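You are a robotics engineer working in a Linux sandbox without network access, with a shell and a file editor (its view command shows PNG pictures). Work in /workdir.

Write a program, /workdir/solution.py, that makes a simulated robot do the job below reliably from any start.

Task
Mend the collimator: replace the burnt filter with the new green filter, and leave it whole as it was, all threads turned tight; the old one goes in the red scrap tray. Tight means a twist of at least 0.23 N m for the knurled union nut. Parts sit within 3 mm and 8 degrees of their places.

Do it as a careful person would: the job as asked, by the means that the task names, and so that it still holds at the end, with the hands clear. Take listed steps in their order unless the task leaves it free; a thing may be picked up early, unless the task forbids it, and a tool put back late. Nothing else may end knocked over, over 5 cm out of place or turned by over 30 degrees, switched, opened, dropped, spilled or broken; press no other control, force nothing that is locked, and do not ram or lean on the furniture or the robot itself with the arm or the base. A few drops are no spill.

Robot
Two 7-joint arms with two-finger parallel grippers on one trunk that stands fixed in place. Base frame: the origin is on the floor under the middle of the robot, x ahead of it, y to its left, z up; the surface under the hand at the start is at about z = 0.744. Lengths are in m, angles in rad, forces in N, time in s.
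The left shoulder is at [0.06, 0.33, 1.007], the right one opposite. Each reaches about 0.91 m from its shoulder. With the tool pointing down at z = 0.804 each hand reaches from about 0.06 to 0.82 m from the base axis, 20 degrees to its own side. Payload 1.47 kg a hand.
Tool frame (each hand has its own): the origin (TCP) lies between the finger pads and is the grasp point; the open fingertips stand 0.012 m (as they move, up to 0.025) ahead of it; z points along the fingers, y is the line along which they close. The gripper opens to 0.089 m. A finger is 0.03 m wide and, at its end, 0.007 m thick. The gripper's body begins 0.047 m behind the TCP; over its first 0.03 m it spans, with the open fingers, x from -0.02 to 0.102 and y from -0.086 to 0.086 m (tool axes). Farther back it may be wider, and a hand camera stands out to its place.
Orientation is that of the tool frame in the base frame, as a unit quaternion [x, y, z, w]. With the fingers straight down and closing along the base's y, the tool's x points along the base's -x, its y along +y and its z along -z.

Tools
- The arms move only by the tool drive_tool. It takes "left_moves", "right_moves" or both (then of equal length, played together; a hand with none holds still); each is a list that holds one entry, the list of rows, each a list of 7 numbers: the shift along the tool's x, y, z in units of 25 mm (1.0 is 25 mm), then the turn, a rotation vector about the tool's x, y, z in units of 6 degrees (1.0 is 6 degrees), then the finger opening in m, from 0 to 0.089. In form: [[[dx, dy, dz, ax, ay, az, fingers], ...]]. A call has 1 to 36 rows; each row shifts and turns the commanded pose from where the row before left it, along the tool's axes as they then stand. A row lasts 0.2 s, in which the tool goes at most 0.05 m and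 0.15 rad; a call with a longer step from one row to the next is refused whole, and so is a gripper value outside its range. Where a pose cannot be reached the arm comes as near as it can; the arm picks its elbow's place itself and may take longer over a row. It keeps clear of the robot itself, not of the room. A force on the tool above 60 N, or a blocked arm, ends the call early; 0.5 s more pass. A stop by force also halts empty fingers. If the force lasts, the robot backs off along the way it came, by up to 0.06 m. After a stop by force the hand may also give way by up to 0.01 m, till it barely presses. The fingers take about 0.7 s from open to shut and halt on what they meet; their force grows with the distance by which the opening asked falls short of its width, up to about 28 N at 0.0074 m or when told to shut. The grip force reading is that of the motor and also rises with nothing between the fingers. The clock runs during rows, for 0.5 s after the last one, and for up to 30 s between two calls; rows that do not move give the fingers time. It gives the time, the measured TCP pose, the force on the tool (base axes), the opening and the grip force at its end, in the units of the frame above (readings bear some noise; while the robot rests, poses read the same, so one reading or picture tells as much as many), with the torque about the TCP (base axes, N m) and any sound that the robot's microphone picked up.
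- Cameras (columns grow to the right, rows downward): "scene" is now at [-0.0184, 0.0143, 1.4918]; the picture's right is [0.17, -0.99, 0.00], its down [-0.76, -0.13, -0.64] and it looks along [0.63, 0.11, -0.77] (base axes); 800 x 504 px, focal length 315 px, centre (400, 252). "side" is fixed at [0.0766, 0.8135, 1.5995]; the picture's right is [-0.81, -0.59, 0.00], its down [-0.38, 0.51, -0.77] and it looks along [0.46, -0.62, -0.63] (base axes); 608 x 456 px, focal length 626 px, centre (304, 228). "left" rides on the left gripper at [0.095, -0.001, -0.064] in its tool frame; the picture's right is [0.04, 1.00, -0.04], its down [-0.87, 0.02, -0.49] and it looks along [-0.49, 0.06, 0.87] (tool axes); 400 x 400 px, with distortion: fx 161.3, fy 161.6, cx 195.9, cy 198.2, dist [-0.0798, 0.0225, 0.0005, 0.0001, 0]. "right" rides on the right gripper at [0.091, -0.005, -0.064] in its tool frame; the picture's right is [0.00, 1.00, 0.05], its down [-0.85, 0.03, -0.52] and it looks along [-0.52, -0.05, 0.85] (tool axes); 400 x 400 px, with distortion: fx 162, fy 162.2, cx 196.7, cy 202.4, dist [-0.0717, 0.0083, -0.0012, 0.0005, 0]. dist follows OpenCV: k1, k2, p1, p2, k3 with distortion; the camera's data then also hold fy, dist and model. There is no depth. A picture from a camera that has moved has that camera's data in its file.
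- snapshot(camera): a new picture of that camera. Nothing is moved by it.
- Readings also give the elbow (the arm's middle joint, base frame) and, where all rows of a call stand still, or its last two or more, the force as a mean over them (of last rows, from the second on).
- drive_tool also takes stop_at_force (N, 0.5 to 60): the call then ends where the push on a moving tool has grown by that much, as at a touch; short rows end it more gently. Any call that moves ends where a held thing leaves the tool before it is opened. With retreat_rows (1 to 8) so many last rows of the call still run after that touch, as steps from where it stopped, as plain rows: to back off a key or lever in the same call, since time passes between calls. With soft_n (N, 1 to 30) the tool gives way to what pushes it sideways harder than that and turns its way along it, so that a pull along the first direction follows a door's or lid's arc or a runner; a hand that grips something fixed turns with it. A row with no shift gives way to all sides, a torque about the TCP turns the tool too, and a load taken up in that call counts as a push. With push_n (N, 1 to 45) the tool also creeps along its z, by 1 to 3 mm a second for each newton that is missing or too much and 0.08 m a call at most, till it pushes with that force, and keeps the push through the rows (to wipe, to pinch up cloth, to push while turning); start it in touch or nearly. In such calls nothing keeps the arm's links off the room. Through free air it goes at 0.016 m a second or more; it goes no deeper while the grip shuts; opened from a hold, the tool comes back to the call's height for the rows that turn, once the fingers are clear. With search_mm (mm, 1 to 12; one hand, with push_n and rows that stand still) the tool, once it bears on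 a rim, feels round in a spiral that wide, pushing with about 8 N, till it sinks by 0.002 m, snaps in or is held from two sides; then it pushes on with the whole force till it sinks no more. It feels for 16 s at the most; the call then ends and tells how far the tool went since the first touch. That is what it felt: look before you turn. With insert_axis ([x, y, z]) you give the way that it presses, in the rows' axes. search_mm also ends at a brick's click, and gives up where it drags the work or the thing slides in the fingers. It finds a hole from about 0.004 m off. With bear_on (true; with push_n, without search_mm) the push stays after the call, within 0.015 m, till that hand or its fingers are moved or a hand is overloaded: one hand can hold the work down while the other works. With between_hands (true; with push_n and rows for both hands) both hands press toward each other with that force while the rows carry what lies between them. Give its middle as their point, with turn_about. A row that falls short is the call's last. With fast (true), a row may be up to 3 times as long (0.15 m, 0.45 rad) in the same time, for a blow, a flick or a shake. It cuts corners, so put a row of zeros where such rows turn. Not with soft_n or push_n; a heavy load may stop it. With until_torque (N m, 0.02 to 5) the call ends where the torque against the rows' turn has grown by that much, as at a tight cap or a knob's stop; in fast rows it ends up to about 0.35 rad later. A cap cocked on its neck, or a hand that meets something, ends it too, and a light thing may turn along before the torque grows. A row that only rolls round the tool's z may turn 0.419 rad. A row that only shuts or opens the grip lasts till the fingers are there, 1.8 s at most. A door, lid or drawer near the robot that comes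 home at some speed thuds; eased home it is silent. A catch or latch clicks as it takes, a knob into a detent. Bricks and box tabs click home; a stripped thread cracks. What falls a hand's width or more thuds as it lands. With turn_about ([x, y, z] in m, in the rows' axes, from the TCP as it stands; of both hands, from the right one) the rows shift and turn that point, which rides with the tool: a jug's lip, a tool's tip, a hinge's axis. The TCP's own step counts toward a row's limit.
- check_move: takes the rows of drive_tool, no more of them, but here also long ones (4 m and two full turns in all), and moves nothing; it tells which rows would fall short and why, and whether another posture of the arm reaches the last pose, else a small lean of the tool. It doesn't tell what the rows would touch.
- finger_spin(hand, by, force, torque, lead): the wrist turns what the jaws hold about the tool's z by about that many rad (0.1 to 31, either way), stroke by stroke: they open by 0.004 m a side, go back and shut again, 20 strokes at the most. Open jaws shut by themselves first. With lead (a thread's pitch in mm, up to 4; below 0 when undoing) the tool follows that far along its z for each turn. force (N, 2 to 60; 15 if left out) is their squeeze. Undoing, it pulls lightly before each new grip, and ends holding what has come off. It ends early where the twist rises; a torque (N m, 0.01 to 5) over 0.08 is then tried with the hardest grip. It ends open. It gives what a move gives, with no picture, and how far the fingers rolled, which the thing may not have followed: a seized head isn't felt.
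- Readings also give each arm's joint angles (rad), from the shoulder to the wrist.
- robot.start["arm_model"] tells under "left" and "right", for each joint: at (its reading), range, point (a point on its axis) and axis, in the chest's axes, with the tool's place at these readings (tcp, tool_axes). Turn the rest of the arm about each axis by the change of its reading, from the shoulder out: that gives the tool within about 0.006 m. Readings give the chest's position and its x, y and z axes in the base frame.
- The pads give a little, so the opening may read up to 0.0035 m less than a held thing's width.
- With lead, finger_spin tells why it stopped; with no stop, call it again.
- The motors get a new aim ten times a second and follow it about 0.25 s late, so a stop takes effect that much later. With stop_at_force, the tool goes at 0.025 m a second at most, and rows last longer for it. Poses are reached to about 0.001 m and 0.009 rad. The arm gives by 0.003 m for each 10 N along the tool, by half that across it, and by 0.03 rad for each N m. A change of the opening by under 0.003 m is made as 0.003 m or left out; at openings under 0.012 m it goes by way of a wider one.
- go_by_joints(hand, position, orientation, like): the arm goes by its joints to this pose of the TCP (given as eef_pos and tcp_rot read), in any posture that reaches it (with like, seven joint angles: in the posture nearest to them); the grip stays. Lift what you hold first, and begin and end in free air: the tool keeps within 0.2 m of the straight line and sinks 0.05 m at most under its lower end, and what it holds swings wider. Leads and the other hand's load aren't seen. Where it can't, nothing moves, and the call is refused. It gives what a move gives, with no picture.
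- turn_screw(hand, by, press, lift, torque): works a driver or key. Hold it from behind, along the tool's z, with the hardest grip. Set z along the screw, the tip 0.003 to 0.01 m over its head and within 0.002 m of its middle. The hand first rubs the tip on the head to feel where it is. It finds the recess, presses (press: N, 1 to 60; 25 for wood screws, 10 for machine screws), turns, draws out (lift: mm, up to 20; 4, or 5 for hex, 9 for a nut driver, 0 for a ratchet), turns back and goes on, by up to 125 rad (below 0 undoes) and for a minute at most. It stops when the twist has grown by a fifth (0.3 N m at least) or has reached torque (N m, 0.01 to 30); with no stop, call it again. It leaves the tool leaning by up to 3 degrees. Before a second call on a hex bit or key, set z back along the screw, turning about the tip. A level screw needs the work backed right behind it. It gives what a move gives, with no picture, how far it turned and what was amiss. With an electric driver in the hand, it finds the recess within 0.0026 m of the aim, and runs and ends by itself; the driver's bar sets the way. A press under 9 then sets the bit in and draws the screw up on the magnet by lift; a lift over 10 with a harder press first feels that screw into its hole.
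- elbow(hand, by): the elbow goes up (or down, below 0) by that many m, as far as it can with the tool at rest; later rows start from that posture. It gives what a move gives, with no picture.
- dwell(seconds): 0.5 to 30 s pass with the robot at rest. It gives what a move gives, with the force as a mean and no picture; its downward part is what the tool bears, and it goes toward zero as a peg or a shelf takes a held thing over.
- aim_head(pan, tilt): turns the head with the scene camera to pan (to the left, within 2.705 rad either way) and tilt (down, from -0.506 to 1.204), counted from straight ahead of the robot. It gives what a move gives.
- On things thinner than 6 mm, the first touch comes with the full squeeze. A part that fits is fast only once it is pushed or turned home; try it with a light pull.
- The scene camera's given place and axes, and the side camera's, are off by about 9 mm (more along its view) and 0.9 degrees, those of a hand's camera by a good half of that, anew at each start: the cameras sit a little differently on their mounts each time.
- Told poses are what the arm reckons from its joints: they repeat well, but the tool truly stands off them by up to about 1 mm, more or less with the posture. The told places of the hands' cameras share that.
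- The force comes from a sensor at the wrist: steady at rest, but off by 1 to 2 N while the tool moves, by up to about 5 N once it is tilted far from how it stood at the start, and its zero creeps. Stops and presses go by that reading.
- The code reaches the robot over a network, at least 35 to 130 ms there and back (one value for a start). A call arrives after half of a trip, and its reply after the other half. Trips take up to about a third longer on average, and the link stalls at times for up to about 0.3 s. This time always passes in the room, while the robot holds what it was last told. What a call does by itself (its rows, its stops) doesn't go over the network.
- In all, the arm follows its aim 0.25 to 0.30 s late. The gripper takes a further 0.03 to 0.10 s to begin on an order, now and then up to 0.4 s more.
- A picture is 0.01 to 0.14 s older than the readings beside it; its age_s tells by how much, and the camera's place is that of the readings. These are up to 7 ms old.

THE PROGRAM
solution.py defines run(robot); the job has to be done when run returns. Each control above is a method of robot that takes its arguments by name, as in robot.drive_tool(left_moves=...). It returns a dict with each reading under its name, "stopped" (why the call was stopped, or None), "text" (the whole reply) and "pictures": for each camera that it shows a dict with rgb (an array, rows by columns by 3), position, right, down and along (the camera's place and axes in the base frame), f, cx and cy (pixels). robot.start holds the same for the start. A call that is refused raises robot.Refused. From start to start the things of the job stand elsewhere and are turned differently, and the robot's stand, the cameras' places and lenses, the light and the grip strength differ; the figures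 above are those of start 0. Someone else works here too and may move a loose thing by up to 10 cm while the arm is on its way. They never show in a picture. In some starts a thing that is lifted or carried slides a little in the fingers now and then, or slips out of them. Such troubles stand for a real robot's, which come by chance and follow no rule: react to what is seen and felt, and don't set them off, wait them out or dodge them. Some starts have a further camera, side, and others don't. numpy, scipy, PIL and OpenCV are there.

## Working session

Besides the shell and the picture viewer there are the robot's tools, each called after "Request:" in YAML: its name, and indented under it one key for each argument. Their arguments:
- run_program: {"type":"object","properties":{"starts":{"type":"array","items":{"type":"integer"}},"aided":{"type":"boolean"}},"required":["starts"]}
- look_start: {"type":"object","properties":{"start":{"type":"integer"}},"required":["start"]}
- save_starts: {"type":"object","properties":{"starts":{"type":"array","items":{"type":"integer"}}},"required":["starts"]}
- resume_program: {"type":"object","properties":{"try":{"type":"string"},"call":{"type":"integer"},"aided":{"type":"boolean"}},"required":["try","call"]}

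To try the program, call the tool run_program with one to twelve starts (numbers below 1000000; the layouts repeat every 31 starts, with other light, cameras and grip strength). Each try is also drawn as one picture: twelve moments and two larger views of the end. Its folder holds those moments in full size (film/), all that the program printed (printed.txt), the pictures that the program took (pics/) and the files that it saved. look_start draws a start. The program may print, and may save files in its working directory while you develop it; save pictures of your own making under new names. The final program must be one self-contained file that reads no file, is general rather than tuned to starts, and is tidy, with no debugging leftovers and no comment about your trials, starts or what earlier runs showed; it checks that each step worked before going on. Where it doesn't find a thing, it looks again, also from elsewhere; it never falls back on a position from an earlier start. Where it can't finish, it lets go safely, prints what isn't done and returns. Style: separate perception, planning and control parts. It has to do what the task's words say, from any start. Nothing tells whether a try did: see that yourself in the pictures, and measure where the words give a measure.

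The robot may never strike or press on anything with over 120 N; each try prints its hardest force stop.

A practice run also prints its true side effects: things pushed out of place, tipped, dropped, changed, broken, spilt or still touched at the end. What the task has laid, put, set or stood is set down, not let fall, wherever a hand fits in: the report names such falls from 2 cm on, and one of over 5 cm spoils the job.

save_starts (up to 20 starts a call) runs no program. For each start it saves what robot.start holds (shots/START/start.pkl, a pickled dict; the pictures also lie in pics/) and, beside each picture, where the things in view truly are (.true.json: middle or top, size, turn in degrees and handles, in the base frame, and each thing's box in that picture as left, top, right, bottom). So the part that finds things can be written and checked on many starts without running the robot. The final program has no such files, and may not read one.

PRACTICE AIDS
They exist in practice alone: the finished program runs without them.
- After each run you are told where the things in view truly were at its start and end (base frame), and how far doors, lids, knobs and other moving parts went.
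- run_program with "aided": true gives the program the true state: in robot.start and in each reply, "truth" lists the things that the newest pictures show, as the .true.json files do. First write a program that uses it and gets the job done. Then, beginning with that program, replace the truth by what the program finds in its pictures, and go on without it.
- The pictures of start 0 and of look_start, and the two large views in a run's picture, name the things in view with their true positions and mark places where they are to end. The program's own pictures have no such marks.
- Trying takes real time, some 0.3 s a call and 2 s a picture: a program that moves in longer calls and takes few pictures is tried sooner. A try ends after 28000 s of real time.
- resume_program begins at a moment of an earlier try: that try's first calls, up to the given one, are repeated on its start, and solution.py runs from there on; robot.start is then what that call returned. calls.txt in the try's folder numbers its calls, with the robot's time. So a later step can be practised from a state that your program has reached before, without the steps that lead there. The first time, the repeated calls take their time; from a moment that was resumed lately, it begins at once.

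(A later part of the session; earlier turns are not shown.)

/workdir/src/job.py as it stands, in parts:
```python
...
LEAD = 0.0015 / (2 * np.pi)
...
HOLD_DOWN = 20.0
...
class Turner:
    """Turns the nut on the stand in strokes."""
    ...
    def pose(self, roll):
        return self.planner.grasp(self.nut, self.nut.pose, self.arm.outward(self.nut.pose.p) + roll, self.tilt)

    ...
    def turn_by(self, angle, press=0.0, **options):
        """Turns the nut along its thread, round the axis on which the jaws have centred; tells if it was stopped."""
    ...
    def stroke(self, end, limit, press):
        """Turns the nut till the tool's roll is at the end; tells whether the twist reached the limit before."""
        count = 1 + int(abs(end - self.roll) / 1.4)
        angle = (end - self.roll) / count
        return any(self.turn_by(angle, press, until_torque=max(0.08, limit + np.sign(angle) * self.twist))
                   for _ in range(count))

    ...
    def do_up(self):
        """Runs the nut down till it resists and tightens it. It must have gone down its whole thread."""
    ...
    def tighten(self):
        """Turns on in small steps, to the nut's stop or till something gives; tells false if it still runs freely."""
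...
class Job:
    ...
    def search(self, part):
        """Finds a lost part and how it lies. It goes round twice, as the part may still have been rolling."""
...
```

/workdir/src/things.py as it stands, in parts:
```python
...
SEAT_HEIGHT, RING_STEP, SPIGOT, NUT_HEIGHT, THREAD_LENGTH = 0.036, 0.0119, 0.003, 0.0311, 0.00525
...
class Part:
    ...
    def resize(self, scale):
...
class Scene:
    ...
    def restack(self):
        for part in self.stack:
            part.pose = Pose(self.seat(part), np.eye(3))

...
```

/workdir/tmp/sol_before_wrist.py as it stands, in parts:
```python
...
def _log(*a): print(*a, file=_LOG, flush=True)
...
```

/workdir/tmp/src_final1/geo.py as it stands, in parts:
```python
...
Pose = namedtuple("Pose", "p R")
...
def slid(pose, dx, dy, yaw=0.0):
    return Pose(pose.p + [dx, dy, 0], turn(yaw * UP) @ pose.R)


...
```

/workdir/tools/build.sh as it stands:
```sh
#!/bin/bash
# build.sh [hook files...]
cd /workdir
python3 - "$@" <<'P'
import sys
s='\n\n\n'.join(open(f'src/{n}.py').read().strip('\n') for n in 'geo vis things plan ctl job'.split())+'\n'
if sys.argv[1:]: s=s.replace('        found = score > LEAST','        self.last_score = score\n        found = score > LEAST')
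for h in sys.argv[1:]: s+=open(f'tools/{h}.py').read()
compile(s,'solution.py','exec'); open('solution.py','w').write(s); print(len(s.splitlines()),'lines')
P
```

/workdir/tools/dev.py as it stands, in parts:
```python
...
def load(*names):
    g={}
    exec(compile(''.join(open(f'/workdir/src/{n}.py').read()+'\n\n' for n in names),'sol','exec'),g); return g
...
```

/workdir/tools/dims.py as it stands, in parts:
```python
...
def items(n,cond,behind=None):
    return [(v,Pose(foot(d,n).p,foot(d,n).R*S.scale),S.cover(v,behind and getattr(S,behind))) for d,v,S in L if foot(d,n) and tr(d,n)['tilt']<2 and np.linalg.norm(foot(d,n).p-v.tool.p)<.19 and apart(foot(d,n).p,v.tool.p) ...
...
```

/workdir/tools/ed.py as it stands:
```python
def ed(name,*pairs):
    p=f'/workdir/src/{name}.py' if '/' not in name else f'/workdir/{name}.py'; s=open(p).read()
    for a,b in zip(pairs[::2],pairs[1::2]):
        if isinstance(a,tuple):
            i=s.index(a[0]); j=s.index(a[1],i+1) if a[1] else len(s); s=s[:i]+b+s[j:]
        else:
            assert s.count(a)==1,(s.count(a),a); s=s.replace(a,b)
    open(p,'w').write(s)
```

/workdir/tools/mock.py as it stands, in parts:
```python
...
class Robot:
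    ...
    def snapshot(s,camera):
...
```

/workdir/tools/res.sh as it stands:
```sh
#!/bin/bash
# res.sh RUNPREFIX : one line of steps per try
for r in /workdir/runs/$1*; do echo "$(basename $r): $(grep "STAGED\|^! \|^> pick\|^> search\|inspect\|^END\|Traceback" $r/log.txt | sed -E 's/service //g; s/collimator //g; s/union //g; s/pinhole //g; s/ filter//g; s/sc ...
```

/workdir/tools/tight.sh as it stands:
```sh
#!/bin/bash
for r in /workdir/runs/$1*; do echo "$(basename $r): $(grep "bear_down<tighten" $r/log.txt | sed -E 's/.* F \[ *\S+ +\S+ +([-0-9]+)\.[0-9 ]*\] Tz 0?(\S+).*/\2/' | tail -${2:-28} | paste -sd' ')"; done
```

```bash
cd /workdir && tools/res.sh 028; tools/tight.sh 028; grep -n "has_landed" -B3 -A3 runs/028_start205/log.txt | cut -c1-190; grep -n "S track service stand" runs/028_start205/log.txt | sed 's/S track service stand//' | cut -c1-120; awk '/^> do_up/{f=1} f' runs/028_start205/log.txt | sed -E 's/ q \[[^]]*\]//; s/ er \[[^]]*\]//' | cut -c1-210
```

```text
028_start201: ?green [.05 30/28] nut>b tube>b disc>b burnt>t green>s ?green [.02 0/0] green>s disc>s tube>s ?nut [.79 0/0] tube>s nut>s 864
028_start203: ?green [.06 0/0] nut>b tube>b !(tube slipped out')) ?tube [.88 89/90] disc>b burnt>t green>s disc>s tube>s ?tube [.87 101/101] tube>s !(tube slipped out')) ?tube [.90 100/101] tube>s ?tube [.96 0/0] tube>s ?nut [.79 0/0] tube>s nut>s 873
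028_start205: ?green [.07 0/0] nut>b tube>b disc>b burnt>t green>s disc>s tube>s nut>s 839
028_start206: ?green [.07 0/0] nut>b tube>b disc>b burnt>t green>s disc>s tube>s nut>s !(nut slipped out')) ?nut [.74 91/90] nut>s !(fingers met something on the way t) ?nut [.75 87/90] nut>s !(fingers met something on the way t) ?nut [.60 86/90] nut>s !(nut slipped out')) ?nut [.66 96/102] nut>s ?nut [.79 89/90] nut>s ?nut [.74 0/0] nut>s 1106
028_start201: .25 .26 .25 .30 .29 .28 .37 .36 .34 .33 .32 .36 .26 .26 .20 .11
028_start203: .13 .14 .14 .32 .20 .31 .31 .26 .30 .27 .25 .23 .19 .11 .12 .31 .32 .32 .28 .26
028_start205: .24 .22 .23 .22 .24 .26 .32 .29 .29 .30 .27 .29 .26 .26 .23 .21 .23
028_start206: .14 .16 .18 .19 .21 .23 .24 .24 .23 .24 .64
34:   True share 0.99 moved [1.1 0.4 0. ] err [-0.2  1.  -0.5] yaw -92.0
53:   True share 0.99 moved [0.6 0.2 0. ] err [0.7 0.4 0.3] yaw -92.0
151:   True share 0.99 moved [-0.3  0.   0. ] err [-0.1  0.5  0.3] yaw -90.0
170:   True share 1.00 moved [-0.8  0.2  0. ] err [-0.9  0.7  0.3] yaw -90.0
174:   True share 0.99 moved [ 0.2 -0.1  0. ] err [-0.6  0.6  0.3] yaw -90.0
194:   True share 1.00 moved [0.3 0.3 0. ] err [-0.4  0.9  0.3] yaw -90.0
226:   True share 0.99 moved [0.3 0.2 0. ] err [-0.   1.2  0.3] yaw -90.0
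236:   True share 1.00 moved [-0.1  0.5  0. ] err [-0.2  1.6  0.3] yaw -90.0
253:   True share 0.98 moved [ 0.  -0.5  0. ] err [-0.1  1.2  0.3] yaw -90.0
263:   True share 0.99 moved [-0.2 -0.2  0. ] err [-0.3  1.   0.3] yaw -90.0
279:   True share 0.99 moved [ 0.2 -0.2  0. ] err [-0.1  0.8  0.3] yaw -90.0
289:   True share 0.98 moved [0.4 0.  0. ] err [0.3 0.9 0.3] yaw -90.0
304:   True share 0.99 moved [-0.2 -0.2  0. ] err [0.1 0.7 0.3] yaw -90.0
> do_up 
D226 t396 l jaws<release<regrip<do_up<screw_on n1 p [724.4  72.  820.9] e [ 0.1 -0.9 -0.3] roll -1.35 tilt 0.34 F [0.3 0.7 0.2] Tz -0.02 w 55.1  
D227 t399 l regrip<do_up<screw_on n11 p [721.7  64.1 821. ] e [ 0.2 -1.2  0.6] roll 1.33 tilt 0.34 F [0.2 0.4 0.4] Tz 0.00 w 55.1  
D228 t401 l jaws<grip<regrip<do_up<screw_on n1 p [720.8  63.9 820.8] e [-0.7 -1.   0.4] roll 1.33 tilt 0.34 F [0.2 0.5 0.1] Tz -0.01 w 42.8  
D229 t404 l turn_by<stroke<do_up<screw_on n11 p [718.3  70.3 820.4] e [-0.6 -0.4  0.4] roll -0.10 tilt 0.34 F [ 2.5  1.5 -0.1] Tz -0.04 w 42.8  
D230 t407 l turn_by<stroke<do_up<screw_on n11 p [723.4  74.  819.9] e [-1.3 -0.2  0.3] roll -1.43 tilt 0.34 F [-2.3 -0.7  0. ] Tz 0.00 w 42.8  
D231 t408 l jaws<release<regrip<do_up<screw_on n1 p [724.   74.5 820.6] e [-0.4  0.3  0.8] roll -1.43 tilt 0.34 F [ 0.7  0.8 -0.2] Tz -0.04 w 57.2  
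D232 t411 l regrip<do_up<screw_on n11 p [720.7  64.2 819.7] e [-0.8 -0.4 -0. ] roll 1.32 tilt 0.34 F [0.4 0.3 0. ] Tz 0.01 w 57.2  
D233 t412 l jaws<grip<regrip<do_up<screw_on n1 p [720.3  64.7 819.9] e [-1.   0.2  0.1] roll 1.32 tilt 0.34 F [ 0.   0.5 -0.4] Tz -0.02 w 42.8  
D234 t415 l turn_by<stroke<do_up<screw_on n11 p [718.7  70.  819.2] e [ 0.  -0.5  0.1] roll -0.09 tilt 0.34 F [ 2.1 -0.9  0.1] Tz -0.05 w 42.8  
D235 t418 l turn_by<stroke<do_up<screw_on n11 p [723.   73.4 819. ] e [-0.6  0.4  0.6] roll -1.44 tilt 0.34 F [ 0.5 -2.   0.1] Tz 0.01 w 42.8  
D236 t419 l jaws<release<regrip<do_up<screw_on n1 p [723.8  73.9 819.3] e [0.4 0.7 0.7] roll -1.44 tilt 0.34 F [0.4 0.7 0. ] Tz -0.02 w 56.9  
D237 t422 l regrip<do_up<screw_on n11 p [720.6  65.4 819.5] e [0.  0.6 0.4] roll 1.33 tilt 0.34 F [ 0.1  0.3 -0.2] Tz -0.02 w 56.9  
D238 t424 l jaws<grip<regrip<do_up<screw_on n1 p [720.5  65.3 819.7] e [-0.1  0.3  0.4] roll 1.33 tilt 0.34 F [ 0.5  0.6 -0.1] Tz -0.01 w 42.5  
D239 t427 l turn_by<stroke<do_up<screw_on n11 p [719.1  70.7 819.3] e [-0.1  0.8  0.4] roll -0.09 tilt 0.34 F [0.9 1.  0. ] Tz -0.08 w 42.5  
D240 t431 l turn_by<stroke<do_up<screw_on n11 p [723.1  74.1 819. ] e [-0.5  0.7  0.5] roll -1.43 tilt 0.34 F [-0.7 -0.4 -1.1] Tz -0.06 w 42.5  
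D241 t433 l jaws<release<regrip<do_up<screw_on n1 p [723.3  73.8 819.7] e [-0.2  0.2  0.9] roll -1.43 tilt 0.34 F [0.7 0.9 0. ] Tz -0.03 w 56.9  
D242 t436 l regrip<do_up<screw_on n11 p [719.4  66.  819.1] e [-1.2  0.3  0.6] roll 1.32 tilt 0.34 F [0.  0.3 0.2] Tz -0.01 w 56.9  
D243 t437 l jaws<grip<regrip<do_up<screw_on n1 p [719.2  65.4 819.6] e [-1.  -0.4  1. ] roll 1.32 tilt 0.33 F [ 1.6 -2.1  0.1] Tz 0.01 w 42.5  
D244 t440 l turn_by<stroke<do_up<screw_on n11 p [717.7  71.7 819.2] e [0.3 0.1 0.4] roll -0.11 tilt 0.34 F [2.  1.1 0.1] Tz -0.01 w 42.5  
D245 t443 l turn_by<stroke<do_up<screw_on n11 p [721.2  74.9 818.9] e [-1.8 -0.   0.5] roll -1.44 tilt 0.34 F [ 1.4 -1.2 -0.2] Tz -0.04 w 42.5  
D246 t444 l jaws<release<regrip<do_up<screw_on n1 p [722.4  75.4 819.7] e [0.6 0.4 1.1] roll -1.44 tilt 0.34 F [ 0.3  0.8 -0.2] Tz -0.02 w 56.5  
D247 t447 l regrip<do_up<screw_on n11 p [720.3  66.5 818.8] e [0.4 0.1 0.9] roll 1.32 tilt 0.34 F [0.5 0.3 0. ] Tz 0.00 w 56.5  
D248 t448 l jaws<grip<regrip<do_up<screw_on n1 p [720.3  66.9 818.4] e [0.3 0.5 0.2] roll 1.32 tilt 0.34 F [-0.1  2.9  0.3] Tz 0.00 w 42.5  
D249 t451 l turn_by<stroke<do_up<screw_on n11 p [719.4  70.1 817.8] e [ 0.3 -1.   0.2] roll -0.09 tilt 0.34 F [ 2.4 -1.3  0.1] Tz -0.05 w 42.5  
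D250 t454 l turn_by<stroke<do_up<screw_on n11 p [721.7  72.4 817.5] e [-0.8  0.4  0.5] roll -1.44 tilt 0.34 F [-0.4 -1.3  0.1] Tz -0.06 w 42.5  
D251 t455 l jaws<release<regrip<do_up<screw_on n1 p [722.5  72.9 817.9] e [0.3 0.8 0.7] roll -1.44 tilt 0.34 F [ 0.6  0.6 -0.1] Tz -0.04 w 56.9  
D252 t458 l regrip<do_up<screw_on n11 p [719.2  65.2 818.1] e [-0.4 -0.4  0.8] roll 1.32 tilt 0.33 F [0.8 0.1 0.2] Tz 0.03 w 56.9  
D253 t460 l jaws<grip<regrip<do_up<screw_on n1 p [718.9  65.4 818. ] e [-0.6 -0.1  0.5] roll 1.32 tilt 0.34 F [0.5 0.5 0.3] Tz 0.02 w 42.8  
D254 t463 l turn_by<stroke<do_up<screw_on n11 p [717.7  71.3 817.6] e [0.4 0.2 0.4] roll -0.09 tilt 0.34 F [ 1.7  0.4 -1.7] Tz -0.04 w 42.8  
D255 t467 l turn_by<stroke<do_up<screw_on n11 p [721.9  74.5 817.2] e [-0.5  0.3  0.4] roll -1.44 tilt 0.34 F [-1.1  1.1 -1.8] Tz -0.05 w 42.8  
D256 t469 l jaws<release<regrip<do_up<screw_on n1 p [721.8  74.6 817.9] e [-0.5  0.4  0.8] roll -1.44 tilt 0.34 F [0.5 0.2 0.1] Tz -0.03 w 57.2  
D257 t472 l regrip<do_up<screw_on n11 p [719.7  67.7 817.7] e [0.3 1.5 1.1] roll 1.32 tilt 0.33 F [0.7 0.2 0.4] Tz 0.01 w 57.2  
D258 t473 l jaws<grip<regrip<do_up<screw_on n1 p [719.2  66.3 817.7] e [-0.5 -0.6  0.7] roll 1.32 tilt 0.33 F [1.  0.1 0.2] Tz 0.02 w 42.8  
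D259 t476 l turn_by<stroke<do_up<screw_on n11 p [717.5  70.9 817.2] e [-0.3 -0.4  0.3] roll -0.10 tilt 0.34 F [ 1.6  0.5 -0.2] Tz -0.07 w 42.8  
D260 t479 l turn_by<stroke<do_up<screw_on n11 p [721.   73.3 816.8] e [-1.1 -0.4  0.4] roll -1.44 tilt 0.34 F [ 1.1 -1.5  0.1] Tz -0.02 w 42.8  
D261 t480 l jaws<release<regrip<do_up<screw_on n1 p [721.1  74.1 816.9] e [-0.5  0.5  0.3] roll -1.44 tilt 0.34 F [0.7 0.4 0.5] Tz -0.04 w 57.2  
D262 t483 l regrip<do_up<screw_on n11 p [718.   66.4 816. ] e [-1.   0.5 -0. ] roll 1.32 tilt 0.33 F [0.6 0.7 0. ] Tz 0.01 w 57.2  
D263 t484 l jaws<grip<regrip<do_up<screw_on n1 p [718.3  66.5 815.9] e [-0.4  0.5 -0.1] roll 1.32 tilt 0.34 F [0.  2.6 0. ] Tz 0.03 w 42.5  
D264 t487 l turn_by<stroke<do_up<screw_on n11 p [716.9  70.4 815.6] e [-0.  -1.   0.5] roll -0.11 tilt 0.34 F [ 1.8 -1.2  0.1] Tz -0.05 w 42.5  
D265 t490 l turn_by<stroke<do_up<screw_on n11 p [720.8  73.2 815.2] e [-0.1  0.4  0.4] roll -1.44 tilt 0.34 F [ 1.1 -0.9  0. ] Tz -0.06 w 42.5  
D266 t491 l jaws<release<regrip<do_up<screw_on n1 p [720.9  73.3 816.3] e [0.1 0.4 1.4] roll -1.45 tilt 0.35 F [0.7 0.6 0.1] Tz -0.04 w 56.9  
D267 t494 l regrip<do_up<screw_on n11 p [717.9  66.6 816. ] e [0.  1.  0.6] roll 1.32 tilt 0.34 F [0.1 0.8 0. ] Tz -0.01 w 56.9  
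D268 t496 l jaws<grip<regrip<do_up<screw_on n1 p [717.9  66.2 817. ] e [-0.   0.3  1.4] roll 1.32 tilt 0.34 F [0.1 0.4 0. ] Tz 0.00 w 42.5  
D269 t499 l turn_by<stroke<do_up<screw_on n10 p [717.1  70.8 816.3] e [0.4 0.2 0.1] roll -0.10 tilt 0.34 F [ 1.1  0.6 -0.4] Tz -0.07 w 42.5  
D270 t503 l turn_by<stroke<do_up<screw_on n10 p [720.2  74.1 816.2] e [-0.5  1.1  0.7] roll -1.43 tilt 0.34 F [ 0.6  2.1 -0.9] Tz 0.06 w 42.5  
D271 t505 l jaws<release<regrip<do_up<screw_on n1 p [720.   73.1 816. ] e [-0.5 -0.1  0.2] roll -1.43 tilt 0.34 F [0.5 0.7 0.3] Tz -0.02 w 56.9  
D272 t508 l regrip<do_up<screw_on n11 p [716.6  64.9 816.3] e [-1.1 -1.2  1.2] roll 1.32 tilt 0.34 F [ 0.3  0.3 -0.1] Tz 0.00 w 56.9  
D273 t509 l jaws<grip<regrip<do_up<screw_on n1 p [716.8  66.  816.5] e [-0.5  0.3  0.7] roll 1.32 tilt 0.34 F [0.6 0.1 0.2] Tz 0.01 w 42.5  
D274 t511 l turn_by<stroke<do_up<screw_on n10 p [715.1  67.  816.5] e [-0.1 -4.7  0.8] roll 0.98 tilt 0.33 F [-0.4  1.5  0.6] Tz -0.15 w 42.5 stopped in row 4 (left hand): the torque grew by the amount asked; t
D275 t512 l nudge<bear_down<tighten<do_up<screw_on n1 p [715.6  66.7 816.5] e [ 0.7 -0.7  3.8] roll 0.96 tilt 0.34 F [0.1 0.5 4.6] Tz 0.24 w 42.5  
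D276 t512 l nudge<bear_down<tighten<do_up<screw_on n1 p [715.9  66.6 816.3] e [ 1.2 -0.6  6. ] roll 0.94 tilt 0.34 F [-0.8  0.6  8.8] Tz 0.22 w 42.8  
D277 t513 l nudge<bear_down<tighten<do_up<screw_on n1 p [716.4  66.5 816.3] e [ 1.5 -0.7  7.5] roll 0.91 tilt 0.34 F [-0.9  0.8 12.3] Tz 0.23 w 42.8  
D278 t514 l nudge<bear_down<tighten<do_up<screw_on n1 p [717.1  66.3 816.3] e [ 1.7 -0.8  7.5] roll 0.88 tilt 0.34 F [-1.   1.1 14.8] Tz 0.22 w 42.8  
D279 t515 l nudge<bear_down<tighten<do_up<screw_on n1 p [717.3  66.4 816.3] e [ 1.2 -0.5  7.2] roll 0.85 tilt 0.35 F [-0.3  0.7 15.6] Tz 0.24 w 42.8  
D280 t516 l nudge<bear_down<tighten<do_up<screw_on n1 p [717.3  66.5 816.1] e [ 0.9 -0.5  6.9] roll 0.82 tilt 0.35 F [-3.2  1.9 18.3] Tz 0.26 w 42.8  
D281 t517 l nudge<bear_down<tighten<do_up<screw_on n1 p [717.5  66.9 815.3] e [ 1.3 -0.3  5.5] roll 0.79 tilt 0.35 F [ 1.2  0.1 17.1] Tz 0.32 w 42.8  
D282 t518 l nudge<bear_down<tighten<do_up<screw_on n1 p [717.1  67.  815.1] e [ 0.5 -0.2  3.8] roll 0.76 tilt 0.35 F [ 1.   0.1 14.6] Tz 0.29 w 42.8  
D283 t518 l nudge<bear_down<tighten<do_up<screw_on n1 p [716.3  67.4 815. ] e [-0.5  0.2  3.2] roll 0.72 tilt 0.35 F [ 1.9 -0.2 14.3] Tz 0.29 w 42.8  
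D284 t519 l nudge<bear_down<tighten<do_up<screw_on n1 p [716.2  67.4 814.9] e [-0.6  0.1  2.6] roll 0.69 tilt 0.35 F [ 0.6 -0.2 13.2] Tz 0.30 w 42.8  
D285 t520 l nudge<bear_down<tighten<do_up<screw_on n1 p [716.1  67.5 814.9] e [-0.5  0.1  2.5] roll 0.66 tilt 0.35 F [ 1.1  0.4 12.2] Tz 0.27 w 42.8  
D286 t521 l nudge<bear_down<tighten<do_up<screw_on n1 p [715.8  67.7 814.9] e [-0.7  0.1  2.7] roll 0.62 tilt 0.35 F [ 0.9  0.3 12.2] Tz 0.29 w 42.8  
D287 t522 l nudge<bear_down<tighten<do_up<screw_on n1 p [716.2  68.2 814.9] e [-0.1  0.4  2.9] roll 0.59 tilt 0.34 F [ 0.   0.  12.2] Tz 0.26 w 42.8  
D288 t523 l nudge<bear_down<tighten<do_up<screw_on n1 p [715.9  68.4 814.8] e [-0.2  0.4  2.9] roll 0.56 tilt 0.35 F [ 1.   0.9 12. ] Tz 0.26 w 42.8  
D289 t523 l nudge<bear_down<tighten<do_up<screw_on n1 p [715.8  68.4 814.8] e [-0.3  0.   2.9] roll 0.52 tilt 0.34 F [-0.8  0.5 11.5] Tz 0.23 w 42.8  
D290 t524 l nudge<bear_down<tighten<do_up<screw_on n1 p [715.6  68.5 814.8] e [-0.2 -0.1  3. ] roll 0.49 tilt 0.35 F [-1.1  0.6 11.8] Tz 0.21 w 42.8  
D291 t525 l nudge<bear_down<tighten<do_up<screw_on n1 p [715.9  68.6 814.7] e [ 0.5 -0.2  2.9] roll 0.46 tilt 0.35 F [ 2.   0.1 10.6] Tz 0.23 w 42.8  
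D292 t526 l nudge<ease_off<tighten<do_up<screw_on n1 p [715.6  68.7 814.7] e [-0.2 -0.1 -0.8] roll 0.45 tilt 0.34 F [ 1.9 -0.1  6.3] Tz 0.06 w 42.8  
D293 t527 l nudge<ease_off<tighten<do_up<screw_on n1 p [715.   69.3 814.7] e [-1.2  0.6 -2.2] roll 0.45 tilt 0.34 F [ 3.6 -0.5  3.1] Tz -0.02 w 42.8  
D294 t528 l nudge<ease_off<tighten<do_up<screw_on n1 p [715.   69.3 814.7] e [-0.7  0.5 -1.8] roll 0.45 tilt 0.34 F [ 3.3 -0.7  1.9] Tz -0.03 w 42.8  
D295 t528 l nudge<ease_off<tighten<do_up<screw_on n1 p [715.1  69.3 814.7] e [-0.6  0.5 -1.7] roll 0.45 tilt 0.34 F [ 3.  -1.1  1. ] Tz -0.04 w 42.8  
D296 t529 l nudge<ease_off<tighten<do_up<screw_on n1 p [715.1  69.3 814.7] e [-0.7  0.6 -1.6] roll 0.45 tilt 0.33 F [ 1.2 -1.2  0.7] Tz -0.05 w 42.8  
D297 t530 l jaws<release<screw_on n1 p [715.   70.7 814.3] e [-0.5  1.7 -1.2] roll 0.44 tilt 0.33 F [0.1 0.5 0.3] Tz -0.04 w 61.2  
D298 t532 l go<screw_on n4 p [714.4  69.8 904.6] e [-1.  -0.  -0.5] roll 0.45 tilt 0.34 F [0.8 0.4 0. ] Tz -0.03 w 61.2  
D299 t534 l go<rest<leave n7 p [ 713.    70.8 1079.2] e [-0.2  0.2 -0.8] roll 0.43 tilt 0.33 F [0.7 0.1 0.5] Tz -0.02 w 61.2  
J300 left [-0.1 -0.6 -0.1  2.2 -0.1  1.5 -1.1] None
END real 839
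```

```bash
cd /workdir && ls runs/028_start205/film runs/028_start205 | head -40 | tr '\n' ' '; python3 - <<'P'
import glob,re,numpy as np
for f in sorted(glob.glob('runs/019*/log.txt')+glob.glob('runs/02[1-8]*/log.txt')):
    L=open(f).read().split('\n'); tot={'undo':0,'do_up':0}; prev=None; tilt=0; n={'undo':0,'do_up':0}; tight=0; Fz=[]; T=[]
    for l in L:
        if l.startswith('> undo'): n['undo']+=1
        if l.startswith('> do_up'): n['do_up']+=1
        m=re.search(r'roll (\S+) tilt (\S+) F \[(.*?)\] Tz (\S+)',l)
        if not m: continue
        r=float(m[1])
        for k in tot:
            if k in l and ('turn_by' in l or 'nudge' in l):
                if 'tighten' in l: tight+=r-prev
                else: tot[k]+=r-prev
                if k=='do_up': tilt=float(m[2])
                if k=='do_up' and 'turn_by' in l and 'stopped' not in l: Fz.append(float(m[3].split()[2])); T.append(float(m[4]))
        prev=r
    if n=={'undo':1,'do_up':1}: print(f[5:-8],'undo %.1f do_up %.1f tighten %.2f tilt %.2f Fz %.1f±%.1f T %.3f±%.3f'%(tot['undo'],tot['do_up'],tight,tilt,np.mean(Fz),np.std(Fz),np.mean(T),np.std(T)))
P
```

```text
runs/028_start205: calls.txt film film.png log.txt pics printed.txt solution.py v001.pkl v002.pkl v003.pkl v004.pkl v005.pkl v006.pkl v007.pkl v008.pkl v009.pkl v010.pkl v011.pkl v012.pkl v013.pkl v014.pkl v015.pkl v016.pkl v017.pkl v018.pkl v019.pkl v020.pkl v021.pkl v022.pkl v023.pkl v024.pkl v025.pkl v026.pkl v027.pkl v028.pkl v029.pkl v030.pkl v031.pkl v032.pkl 019_start100 undo 23.9 do_up -19.7 tighten -0.34 tilt 0.01 Fz -0.2±0.4 T -0.006±0.019
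019_start101 undo 14.3 do_up -18.5 tighten -0.25 tilt -0.00 Fz 0.3±0.3 T 0.013±0.017
019_start102 undo 19.1 do_up -15.3 tighten -0.20 tilt 0.00 Fz -0.9±1.3 T -0.003±0.017
019_start103 undo 19.0 do_up -17.7 tighten -0.12 tilt 0.00 Fz -0.2±0.3 T 0.019±0.032
019_start104 undo 14.5 do_up -14.9 tighten -0.15 tilt 0.01 Fz 0.0±0.3 T -0.007±0.014
019_start105 undo 18.6 do_up -16.4 tighten -0.43 tilt 0.18 Fz -0.0±0.5 T -0.032±0.020
019_start106 undo 17.7 do_up -16.3 tighten -0.29 tilt 0.18 Fz 0.0±0.4 T 0.017±0.026
019_start107 undo 19.3 do_up -16.8 tighten -0.25 tilt 0.17 Fz -0.1±0.6 T 0.024±0.017
019_start108 undo 19.5 do_up -18.5 tighten -0.44 tilt 0.34 Fz 0.5±0.8 T 0.015±0.036
019_start109 undo 19.0 do_up -17.7 tighten -0.20 tilt 0.00 Fz -0.1±0.3 T -0.016±0.013
019_start110 undo 20.3 do_up -17.4 tighten -0.55 tilt 0.18 Fz -0.4±0.4 T -0.034±0.015
019_start111 undo 22.3 do_up -19.6 tighten -0.17 tilt 0.17 Fz -0.5±0.9 T 0.025±0.031
021_start112 undo 24.9 do_up -23.8 tighten -0.12 tilt 0.34 Fz 0.0±0.2 T 0.016±0.026
021_start114 undo 21.1 do_up -20.1 tighten -0.25 tilt 0.17 Fz -0.9±0.3 T 0.036±0.022
021_start115 undo 14.3 do_up -17.7 tighten -0.13 tilt 0.01 Fz -0.6±1.0 T 0.001±0.012
021_start119 undo 19.1 do_up -15.7 tighten -0.46 tilt 0.01 Fz 0.1±0.4 T 0.026±0.024
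021_start120 undo 22.2 do_up -21.8 tighten -0.41 tilt 0.17 Fz 0.1±0.5 T -0.015±0.018
021_start121 undo 18.1 do_up -15.4 tighten -0.34 tilt 0.17 Fz 0.2±0.4 T 0.012±0.027
021_start122 undo 23.9 do_up -20.9 tighten -0.15 tilt 0.00 Fz 0.2±0.3 T -0.002±0.018
021_start123 undo 19.0 do_up -18.1 tighten -0.20 tilt 0.01 Fz 0.1±0.4 T -0.009±0.018
024_start128 undo 19.1 do_up -17.5 tighten -0.24 tilt -0.00 Fz -0.1±1.0 T -0.007±0.019
024_start129 undo 20.1 do_up -22.3 tighten -0.10 tilt 0.34 Fz -0.2±0.6 T -0.022±0.026
024_start131 undo 24.0 do_up -19.9 tighten -0.31 tilt 0.00 Fz -0.1±0.4 T -0.022±0.015
026_start156 undo 19.0 do_up -14.4 tighten -0.50 tilt 0.00 Fz -0.2±0.6 T 0.018±0.014
026_start157 undo 21.3 do_up -18.2 tighten -0.30 tilt 0.16 Fz 0.3±0.5 T 0.003±0.020
026_start158 undo 22.2 do_up -21.8 tighten -0.26 tilt 0.17 Fz -0.0±0.6 T -0.005±0.031
026_start160 undo 22.1 do_up -19.5 tighten -0.56 tilt 0.18 Fz -0.0±0.2 T 0.001±0.018
026_start161 undo 19.2 do_up -14.0 tighten -0.47 tilt -0.00 Fz -1.5±0.6 T 0.025±0.017
026_start168 undo 18.6 do_up -16.4 tighten -0.26 tilt 0.18 Fz 0.1±0.4 T -0.017±0.018
026_start169 undo 19.5 do_up -16.4 tighten -0.42 tilt 0.18 Fz 0.6±0.7 T 0.031±0.026
026_start179 undo 24.0 do_up -20.9 tighten -0.33 tilt 0.01 Fz -0.0±0.7 T -0.014±0.021
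026_start182 undo 22.2 do_up -21.3 tighten -0.26 tilt 0.17 Fz 0.1±0.5 T 0.008±0.018
026_start184 undo 23.9 do_up -20.9 tighten -0.40 tilt -0.00 Fz -0.9±0.7 T -0.002±0.021
026_start185 undo 19.1 do_up -18.1 tighten -0.30 tilt -0.00 Fz -0.3±0.9 T 0.001±0.015
028_start201 undo 19.9 do_up -20.2 tighten -0.59 tilt 0.34 Fz 0.6±0.2 T -0.023±0.019
028_start203 undo 20.1 do_up -17.3 tighten -0.57 tilt 0.18 Fz 0.7±0.5 T -0.008±0.013
028_start205 undo 24.3 do_up -25.2 tighten -0.53 tilt 0.33 Fz -0.3±0.6 T -0.038±0.034
028_start206 undo 19.2 do_up -17.0 tighten -0.29 tilt -0.00 Fz -0.1±0.6 T -0.003±0.018
```

```bash
cd /workdir && grep "^V" runs/028_start205/log.txt | tail -2; grep -B6 "^> do_up" runs/028_start205/log.txt | cut -c1-200; python3 - <<'P'
import pickle,glob
st=pickle.load(open(sorted(glob.glob('runs/028_start205/v*.pkl'))[-1],'rb'))['state']
things={n:(p and (p[0].tolist(),p[1].tolist()),None if s is None else s.tolist()) for n,(p,s) in st['things'].items()}
open('tools/exp.py','w').write(f'''

def _yaw(robot):
    T = {{t['name']: t for t in robot.snapshot(camera='left')['truth']}}
    return ' '.join('%s %s %s' % (k[-5:], v['yaw'], np.round(np.array(v['centre']) * 1e3, 1)) for k, v in T.items() if 'stand' in k or 'nut' in k)
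def _mend(self):
    S = self.scene; S.table, S.scale = {float(st['table'])}, {float(st['scale'])}; things = {things!r}
    for t in S.slabs + S.parts:
        p, sz = things[t.name]; t.pose = p and Pose(np.array(p[0]), np.array(p[1]))
        if sz is not None: t.size = np.array(sz)
        else: t.resize(S.scale)
    S.stack = [S.new, S.disc, S.tube, S.nut]; S.wanted = list(S.stack)
    arm = self.arm; arm.opening = 0.0; arm.gap = S.nut.width
    S.nut_rise = float(np.clip(arm.pose.p[2] - 0.8157, 0, THREAD_LENGTH)); S.restack()
    T = Turner(self.planner, arm, 0.34)
    S.plate.pose = slid(S.plate.pose, *(arm.pose.p - T.pose(T.roll).p)[:2]); S.restack(); T.span = 1.4
    for n in ('turn_by', 'tighten'):
        def w(me, *a, _f=getattr(Turner, n), **k):
            r = _f(me, *a, **k); _log('   TRUE', _yaw(self.robot)); return r
        setattr(Turner, n, w)
    _log('   TRUE', _yaw(self.robot))
    T.do_up()
Job.mend = _mend
Job.leave = lambda self: None
''')
P
tools/build.sh hook exp
```

```text
V45 call219 lift
V46 call222 bring_over
  S track service stand True share 0.99 moved [-0.2 -0.2  0. ] err [0.1 0.7 0.3] yaw -90.0
  S follow union nut True share 0.81 moved [-0.  -0.   0.2] err [ 0.1  0.8 -0.1] lean 0/0
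D223 t388 l go<screw_on n2 p [724.7  73.1 916.6] e [ 0.6  0.4 -0.1] er [-4.  3.  6.] roll -1.30 tilt 0.34 F [ 0.5  0.8 -1. ] Tz -0.03 w 42.1 q [ 0.1  0.9  0.3  0.9  0.1  1.2 -1.3]  
D224 t393 l feel<touch_down<screw_on n22 p [724.4  72.4 828. ] e [ 0.8 -0.1 -0.8] er [-4.  5. -3.] roll -1.35 tilt 0.34 F [ 0.5  0.7 -0.8] Tz -0.03 w 42.1 q [ 0.1  1.   0.3  1.1  0.1  1.  -1.4]  
D225 t395 l feel<touch_down<screw_on n18 p [724.3  72.9 821.3] e [ 0.8  0.1 10.5] er [-4.  5. -3.] roll -1.36 tilt 0.34 F [ 0.7  0.7 -0.4] Tz -0.02 w 41.8 q [ 0.1  1.   0.3  1.1  0.1  1.  -1.4] stoppe
< over_seat 0.54
> do_up 
1939 lines
```

Request:
resume_program:
  try: "028_start205"
  call: 268
  aided: true

```text
start 205: the program ran to its end; ended at 523 s after 31 calls; force stops 0; side effects: tube nut is still touched; picture: runs/029_start205/film.png
truly, at the start (base frame, m): collimator service stand middle [0.724, 0.068, 0.754], turned -92.0 degrees; green filter middle [0.521, 0.166, 0.75], turned -109.0 degrees; brass collimator tube middle [0.724, 0.068, 0.822], turned -92.0 degrees; knurled union nut middle [0.724, 0.068, 0.787], turned -92.0 degrees; red scrap tray top [0.584, -0.126, 0.738], turned 106.0 degrees; service board middle [0.569, 0.229, 0.738], turned -83.0 degrees; crystallising dish middle [0.474, 0.036, 0.749], turned -86.0 degrees; reagent jar middle [0.436, -0.363, 0.789], turned 49.0 degrees; red scrap tray middle [0.584, -0.126, 0.748], turned -74.0 degrees
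truly, at the end (base frame, m): collimator service stand middle [0.721, 0.068, 0.754], turned -118.0 degrees; green filter middle [0.721, 0.068, 0.777], turned 152.0 degrees; brass collimator tube middle [0.721, 0.067, 0.822], turned -118.0 degrees; knurled union nut middle [0.721, 0.068, 0.787], turned 135.0 degrees; burnt filter middle [0.585, -0.124, 0.746], turned -6.0 degrees; red scrap tray top [0.584, -0.126, 0.738], turned 106.0 degrees; collimator leaflet middle [0.916, 0.047, 0.867], turned -92.0 degrees; service board middle [0.569, 0.229, 0.738], turned -83.0 degrees; red scrap tray middle [0.584, -0.126, 0.748], turned -74.0 degrees; crystallising dish middle [0.474, 0.036, 0.749], turned -86.0 degrees; reagent jar middle [0.436, -0.363, 0.789], turned 49.0 degrees; laundry basket middle [0.794, 0.453, 0.782], turned 180.0 degrees; lint-free cloth middle [0.654, -0.475, 0.845], its own corners [[0.749, -0.539, 0.845], [0.719, -0.385, 0.846], [0.564, -0.412, 0.847], [0.594, -0.567, 0.846]], 100% lying open; blue lab t-shirt middle [0.817, 0.461, 0.782], its own corners (two of the hem, then the upper outer ends) [[0.809, 0.555, 0.742], [0.836, 0.451, 0.74], [0.688, 0.542, 0.751], [0.877, 0.531, 0.74]], the middle of its top edge [0.784, 0.351, 0.743], 12% lying open
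```

```bash
cd /workdir && cp tmp/final_candidate_1.py tmp/keep.py; sed -E 's/ q \[[^]]*\]//; s/ er \[[^]]*\]//; s/<do_up//; s/<bear_down//' runs/029_start205/log.txt | cut -c1-150
```

```text
   TRUE stand -95.0 [720.  69. 754.] n nut -100.0 [720.  69. 787.]
> do_up 
D1 t499 l turn_by<w<stroke n11 p [716.4  70.7 816.4] e [-0.  -0.5  0.3] roll -0.15 tilt 0.34 F [2.  0.6 0.5] Tz 0.02 w 42.5  
   TRUE stand -95.0 [720.  68. 754.] n nut -177.0 [720.  68. 787.]
D2 t501 l turn_by<w<stroke n11 p [716.5  70.9 816.3] e [-4.4 -2.1  0.7] roll -0.56 tilt 0.34 F [ 0.8 -0.5 -0.1] Tz -0.18 w 42.5 stopped in row 4 (left
   TRUE stand -99.0 [719.  68. 754.] n nut 163.0 [719.  68. 787.]
D3 t502 l nudge<tighten<w n1 p [717.4  70.8 816.3] e [ 0.7 -0.1  3.8] roll -0.58 tilt 0.33 F [-2.   1.1  5.1] Tz 0.07 w 42.5  
D4 t502 l nudge<tighten<w n1 p [718.2  70.8 816.2] e [ 1.5 -0.2  6.2] roll -0.61 tilt 0.34 F [-0.6  0.2  7.8] Tz 0.18 w 42.5  
D5 t503 l nudge<tighten<w n1 p [718.7  70.8 816.1] e [1.3 0.  7. ] roll -0.65 tilt 0.35 F [-2.7  1.5 12.3] Tz 0.10 w 42.5  
D6 t504 l nudge<tighten<w n1 p [719.3  70.6 816. ] e [ 1.6 -0.2  7.4] roll -0.68 tilt 0.35 F [-2.5  1.2 15.5] Tz 0.19 w 42.5  
D7 t505 l nudge<tighten<w n1 p [719.4  70.7 816. ] e [1.1 0.1 6.9] roll -0.71 tilt 0.36 F [-1.9  1.1 16. ] Tz 0.20 w 42.5  
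D8 t506 l nudge<tighten<w n1 p [719.6  70.8 816. ] e [1.2 0.1 6.9] roll -0.74 tilt 0.36 F [-3.2  1.6 16.9] Tz 0.20 w 42.5  
D9 t507 l nudge<tighten<w n1 p [719.7  70.9 816. ] e [1.2 0.1 6.8] roll -0.78 tilt 0.36 F [-0.6 -0.3 17.7] Tz 0.18 w 42.5  
D10 t508 l nudge<tighten<w n1 p [720.   71.3 815.9] e [1.2 0.5 6.6] roll -0.81 tilt 0.36 F [ 2.  -0.7 16.3] Tz 0.32 w 42.5  
D11 t508 l nudge<tighten<w n1 p [720.5  71.1 815.8] e [1.  0.2 6.4] roll -0.84 tilt 0.36 F [-1.1  1.2 18.9] Tz 0.31 w 42.5  
D12 t509 l nudge<tighten<w n1 p [720.3  71.5 815.7] e [0.6 0.3 5.5] roll -0.87 tilt 0.36 F [ 0.7 -0.2 17. ] Tz 0.33 w 42.5  
D13 t510 l nudge<tighten<w n1 p [720.2  71.5 815.7] e [0.1 0.3 5.4] roll -0.90 tilt 0.36 F [ 0.6  0.2 17. ] Tz 0.34 w 42.5  
D14 t511 l nudge<tighten<w n1 p [720.7  71.3 815.5] e [ 0.4 -0.   5.1] roll -0.93 tilt 0.36 F [ 0.   0.6 17.3] Tz 0.31 w 42.5  
D15 t512 l nudge<tighten<w n1 p [720.2  71.8 815.4] e [-0.3  0.4  4.5] roll -0.96 tilt 0.36 F [-1.4  0.8 17. ] Tz 0.29 w 42.5  
D16 t512 l nudge<tighten<w n1 p [720.5  71.7 815.4] e [0.3 0.  4. ] roll -0.99 tilt 0.36 F [ 0.3  0.4 16.7] Tz 0.31 w 42.5  
D17 t513 l nudge<tighten<w n1 p [720.6  71.6 815.3] e [ 0.1 -0.1  3.7] roll -1.02 tilt 0.36 F [ 0.1  0.7 15.6] Tz 0.32 w 42.5  
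D18 t514 l nudge<tighten<w n1 p [720.6  71.7 815.3] e [ 0.  -0.1  3.8] roll -1.05 tilt 0.36 F [ 0.8 -0.5 15.3] Tz 0.28 w 42.5  
D19 t515 l nudge<tighten<w n1 p [720.5  71.9 815.3] e [-0.3  0.2  3.9] roll -1.07 tilt 0.36 F [ 1.8 -0.6 13.8] Tz 0.28 w 42.5  
D20 t516 l nudge<ease_off<tighten<w n1 p [720.3  72.  815.3] e [-0.7  0.4  0.2] roll -1.08 tilt 0.36 F [ 1.5 -0.6 11. ] Tz 0.20 w 42.5  
D21 t517 l nudge<ease_off<tighten<w n1 p [719.8  72.4 815.4] e [-1.3  0.7 -1.4] roll -1.08 tilt 0.36 F [ 3.9 -1.1  6.1] Tz 0.04 w 42.5  
D22 t518 l nudge<ease_off<tighten<w n1 p [719.8  72.4 815.4] e [-1.1  0.3 -2.2] roll -1.08 tilt 0.35 F [1.6 0.  3.8] Tz 0.06 w 42.5  
D23 t518 l nudge<ease_off<tighten<w n1 p [719.7  72.4 815.4] e [-1.1  0.2 -1.9] roll -1.08 tilt 0.35 F [ 3.3 -0.5  1.4] Tz 0.03 w 42.5  
D24 t519 l nudge<ease_off<tighten<w n1 p [719.7  72.4 815.4] e [-1.1  0.3 -1.6] roll -1.08 tilt 0.35 F [2.5 0.1 1.5] Tz 0.04 w 42.5  
D25 t520 l nudge<ease_off<tighten<w n1 p [719.6  72.5 815.4] e [-1.2  0.3 -1.6] roll -1.08 tilt 0.35 F [ 3.5 -0.2  0.6] Tz 0.01 w 42.5  
D26 t522 l nudge<ease_off<tighten<w n1 p [719.6  72.4 815.4] e [-1.1  0.1 -1.5] roll -1.08 tilt 0.35 F [ 1.   0.4 -2.4] Tz 0.02 w 42.5  
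D27 t522 l nudge<ease_off<tighten<w n1 p [719.6  72.4 815.4] e [-0.9  0.  -0.7] roll -1.08 tilt 0.35 F [-0.8  1.4 -0.1] Tz 0.01 w 42.5  
   TRUE stand -118.0 [721.  68. 754.] n nut 135.0 [721.  68. 787.]
END real 1252
```

```bash
cd /workdir && PYTHONPATH=tools python3 - <<'P'
from ed import ed
ed('job', """        return any(self.turn_by(angle, press, until_torque=max(0.08, limit + np.sign(angle) * self.twist))
                   for _ in range(count))
""", """        return any(self.turn_by(angle, press, until_torque=limit + np.clip(np.sign(angle) * self.twist, -0.04, 0.02))
                   for _ in range(count))
""",
'''        """Runs the nut down till it resists and tightens it. It must have gone down its whole thread."""
        for _ in range(int(8 * np.pi / self.span) + 4):
''', '''        """Runs the nut down till it resists and tightens it. It must have gone down its whole thread.

        After the first turn the hand bears on it, so that the stand doesn't turn along when the nut seats.
        """
        for _ in range(int(8 * np.pi / self.span) + 8):
''',
"""            if self.stroke(-self.span, 0.12, 1.5) and self.tighten():
""", """            press = 1.5 if self.scene.nut_rise > THREAD_LENGTH - 2 * np.pi * LEAD else HOLD_DOWN / 2
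            if self.stroke(-self.span, 0.12, press) and self.tighten():
""")
P
tools/build.sh hook exp; awk 'length>120' src/*.py
```

```text
1943 lines
```

Request:
resume_program:
  try: "028_start205"
  call: 225
  aided: true

```text
start 205: the program ran to its end; ended at 520 s after 87 calls; force stops 0; side effects: tube nut is still touched; picture: runs/030_start205/film.png
truly, at the start (base frame, m): collimator service stand middle [0.724, 0.068, 0.754], turned -92.0 degrees; green filter middle [0.521, 0.166, 0.75], turned -109.0 degrees; brass collimator tube middle [0.724, 0.068, 0.822], turned -92.0 degrees; knurled union nut middle [0.724, 0.068, 0.787], turned -92.0 degrees; red scrap tray top [0.584, -0.126, 0.738], turned 106.0 degrees; service board middle [0.569, 0.229, 0.738], turned -83.0 degrees; crystallising dish middle [0.474, 0.036, 0.749], turned -86.0 degrees; reagent jar middle [0.436, -0.363, 0.789], turned 49.0 degrees; red scrap tray middle [0.584, -0.126, 0.748], turned -74.0 degrees
truly, at the end (base frame, m): collimator service stand middle [0.722, 0.068, 0.754], turned -106.0 degrees; green filter middle [0.722, 0.067, 0.777], turned 164.0 degrees; brass collimator tube middle [0.722, 0.067, 0.822], turned -106.0 degrees; knurled union nut middle [0.722, 0.068, 0.787], turned 147.0 degrees; burnt filter middle [0.585, -0.124, 0.746], turned -6.0 degrees; red scrap tray top [0.584, -0.126, 0.738], turned 106.0 degrees; collimator leaflet middle [0.916, 0.047, 0.867], turned -92.0 degrees; service board middle [0.569, 0.229, 0.738], turned -83.0 degrees; red scrap tray middle [0.584, -0.126, 0.748], turned -74.0 degrees; crystallising dish middle [0.474, 0.036, 0.749], turned -86.0 degrees; reagent jar middle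 [0.436, -0.363, 0.789], turned 49.0 degrees; lint-free cloth middle [0.654, -0.475, 0.845], its own corners [[0.749, -0.539, 0.845], [0.719, -0.385, 0.846], [0.564, -0.412, 0.847], [0.594, -0.567, 0.846]], 100% lying open; laundry basket middle [0.794, 0.453, 0.782], turned 180.0 degrees; blue lab t-shirt middle [0.817, 0.461, 0.782], its own corners (two of the hem, then the upper outer ends) [[0.809, 0.555, 0.742], [0.836, 0.451, 0.74], [0.688, 0.542, 0.751], [0.877, 0.531, 0.74]], the middle of its top edge [0.784, 0.351, 0.743], 12% lying open
```

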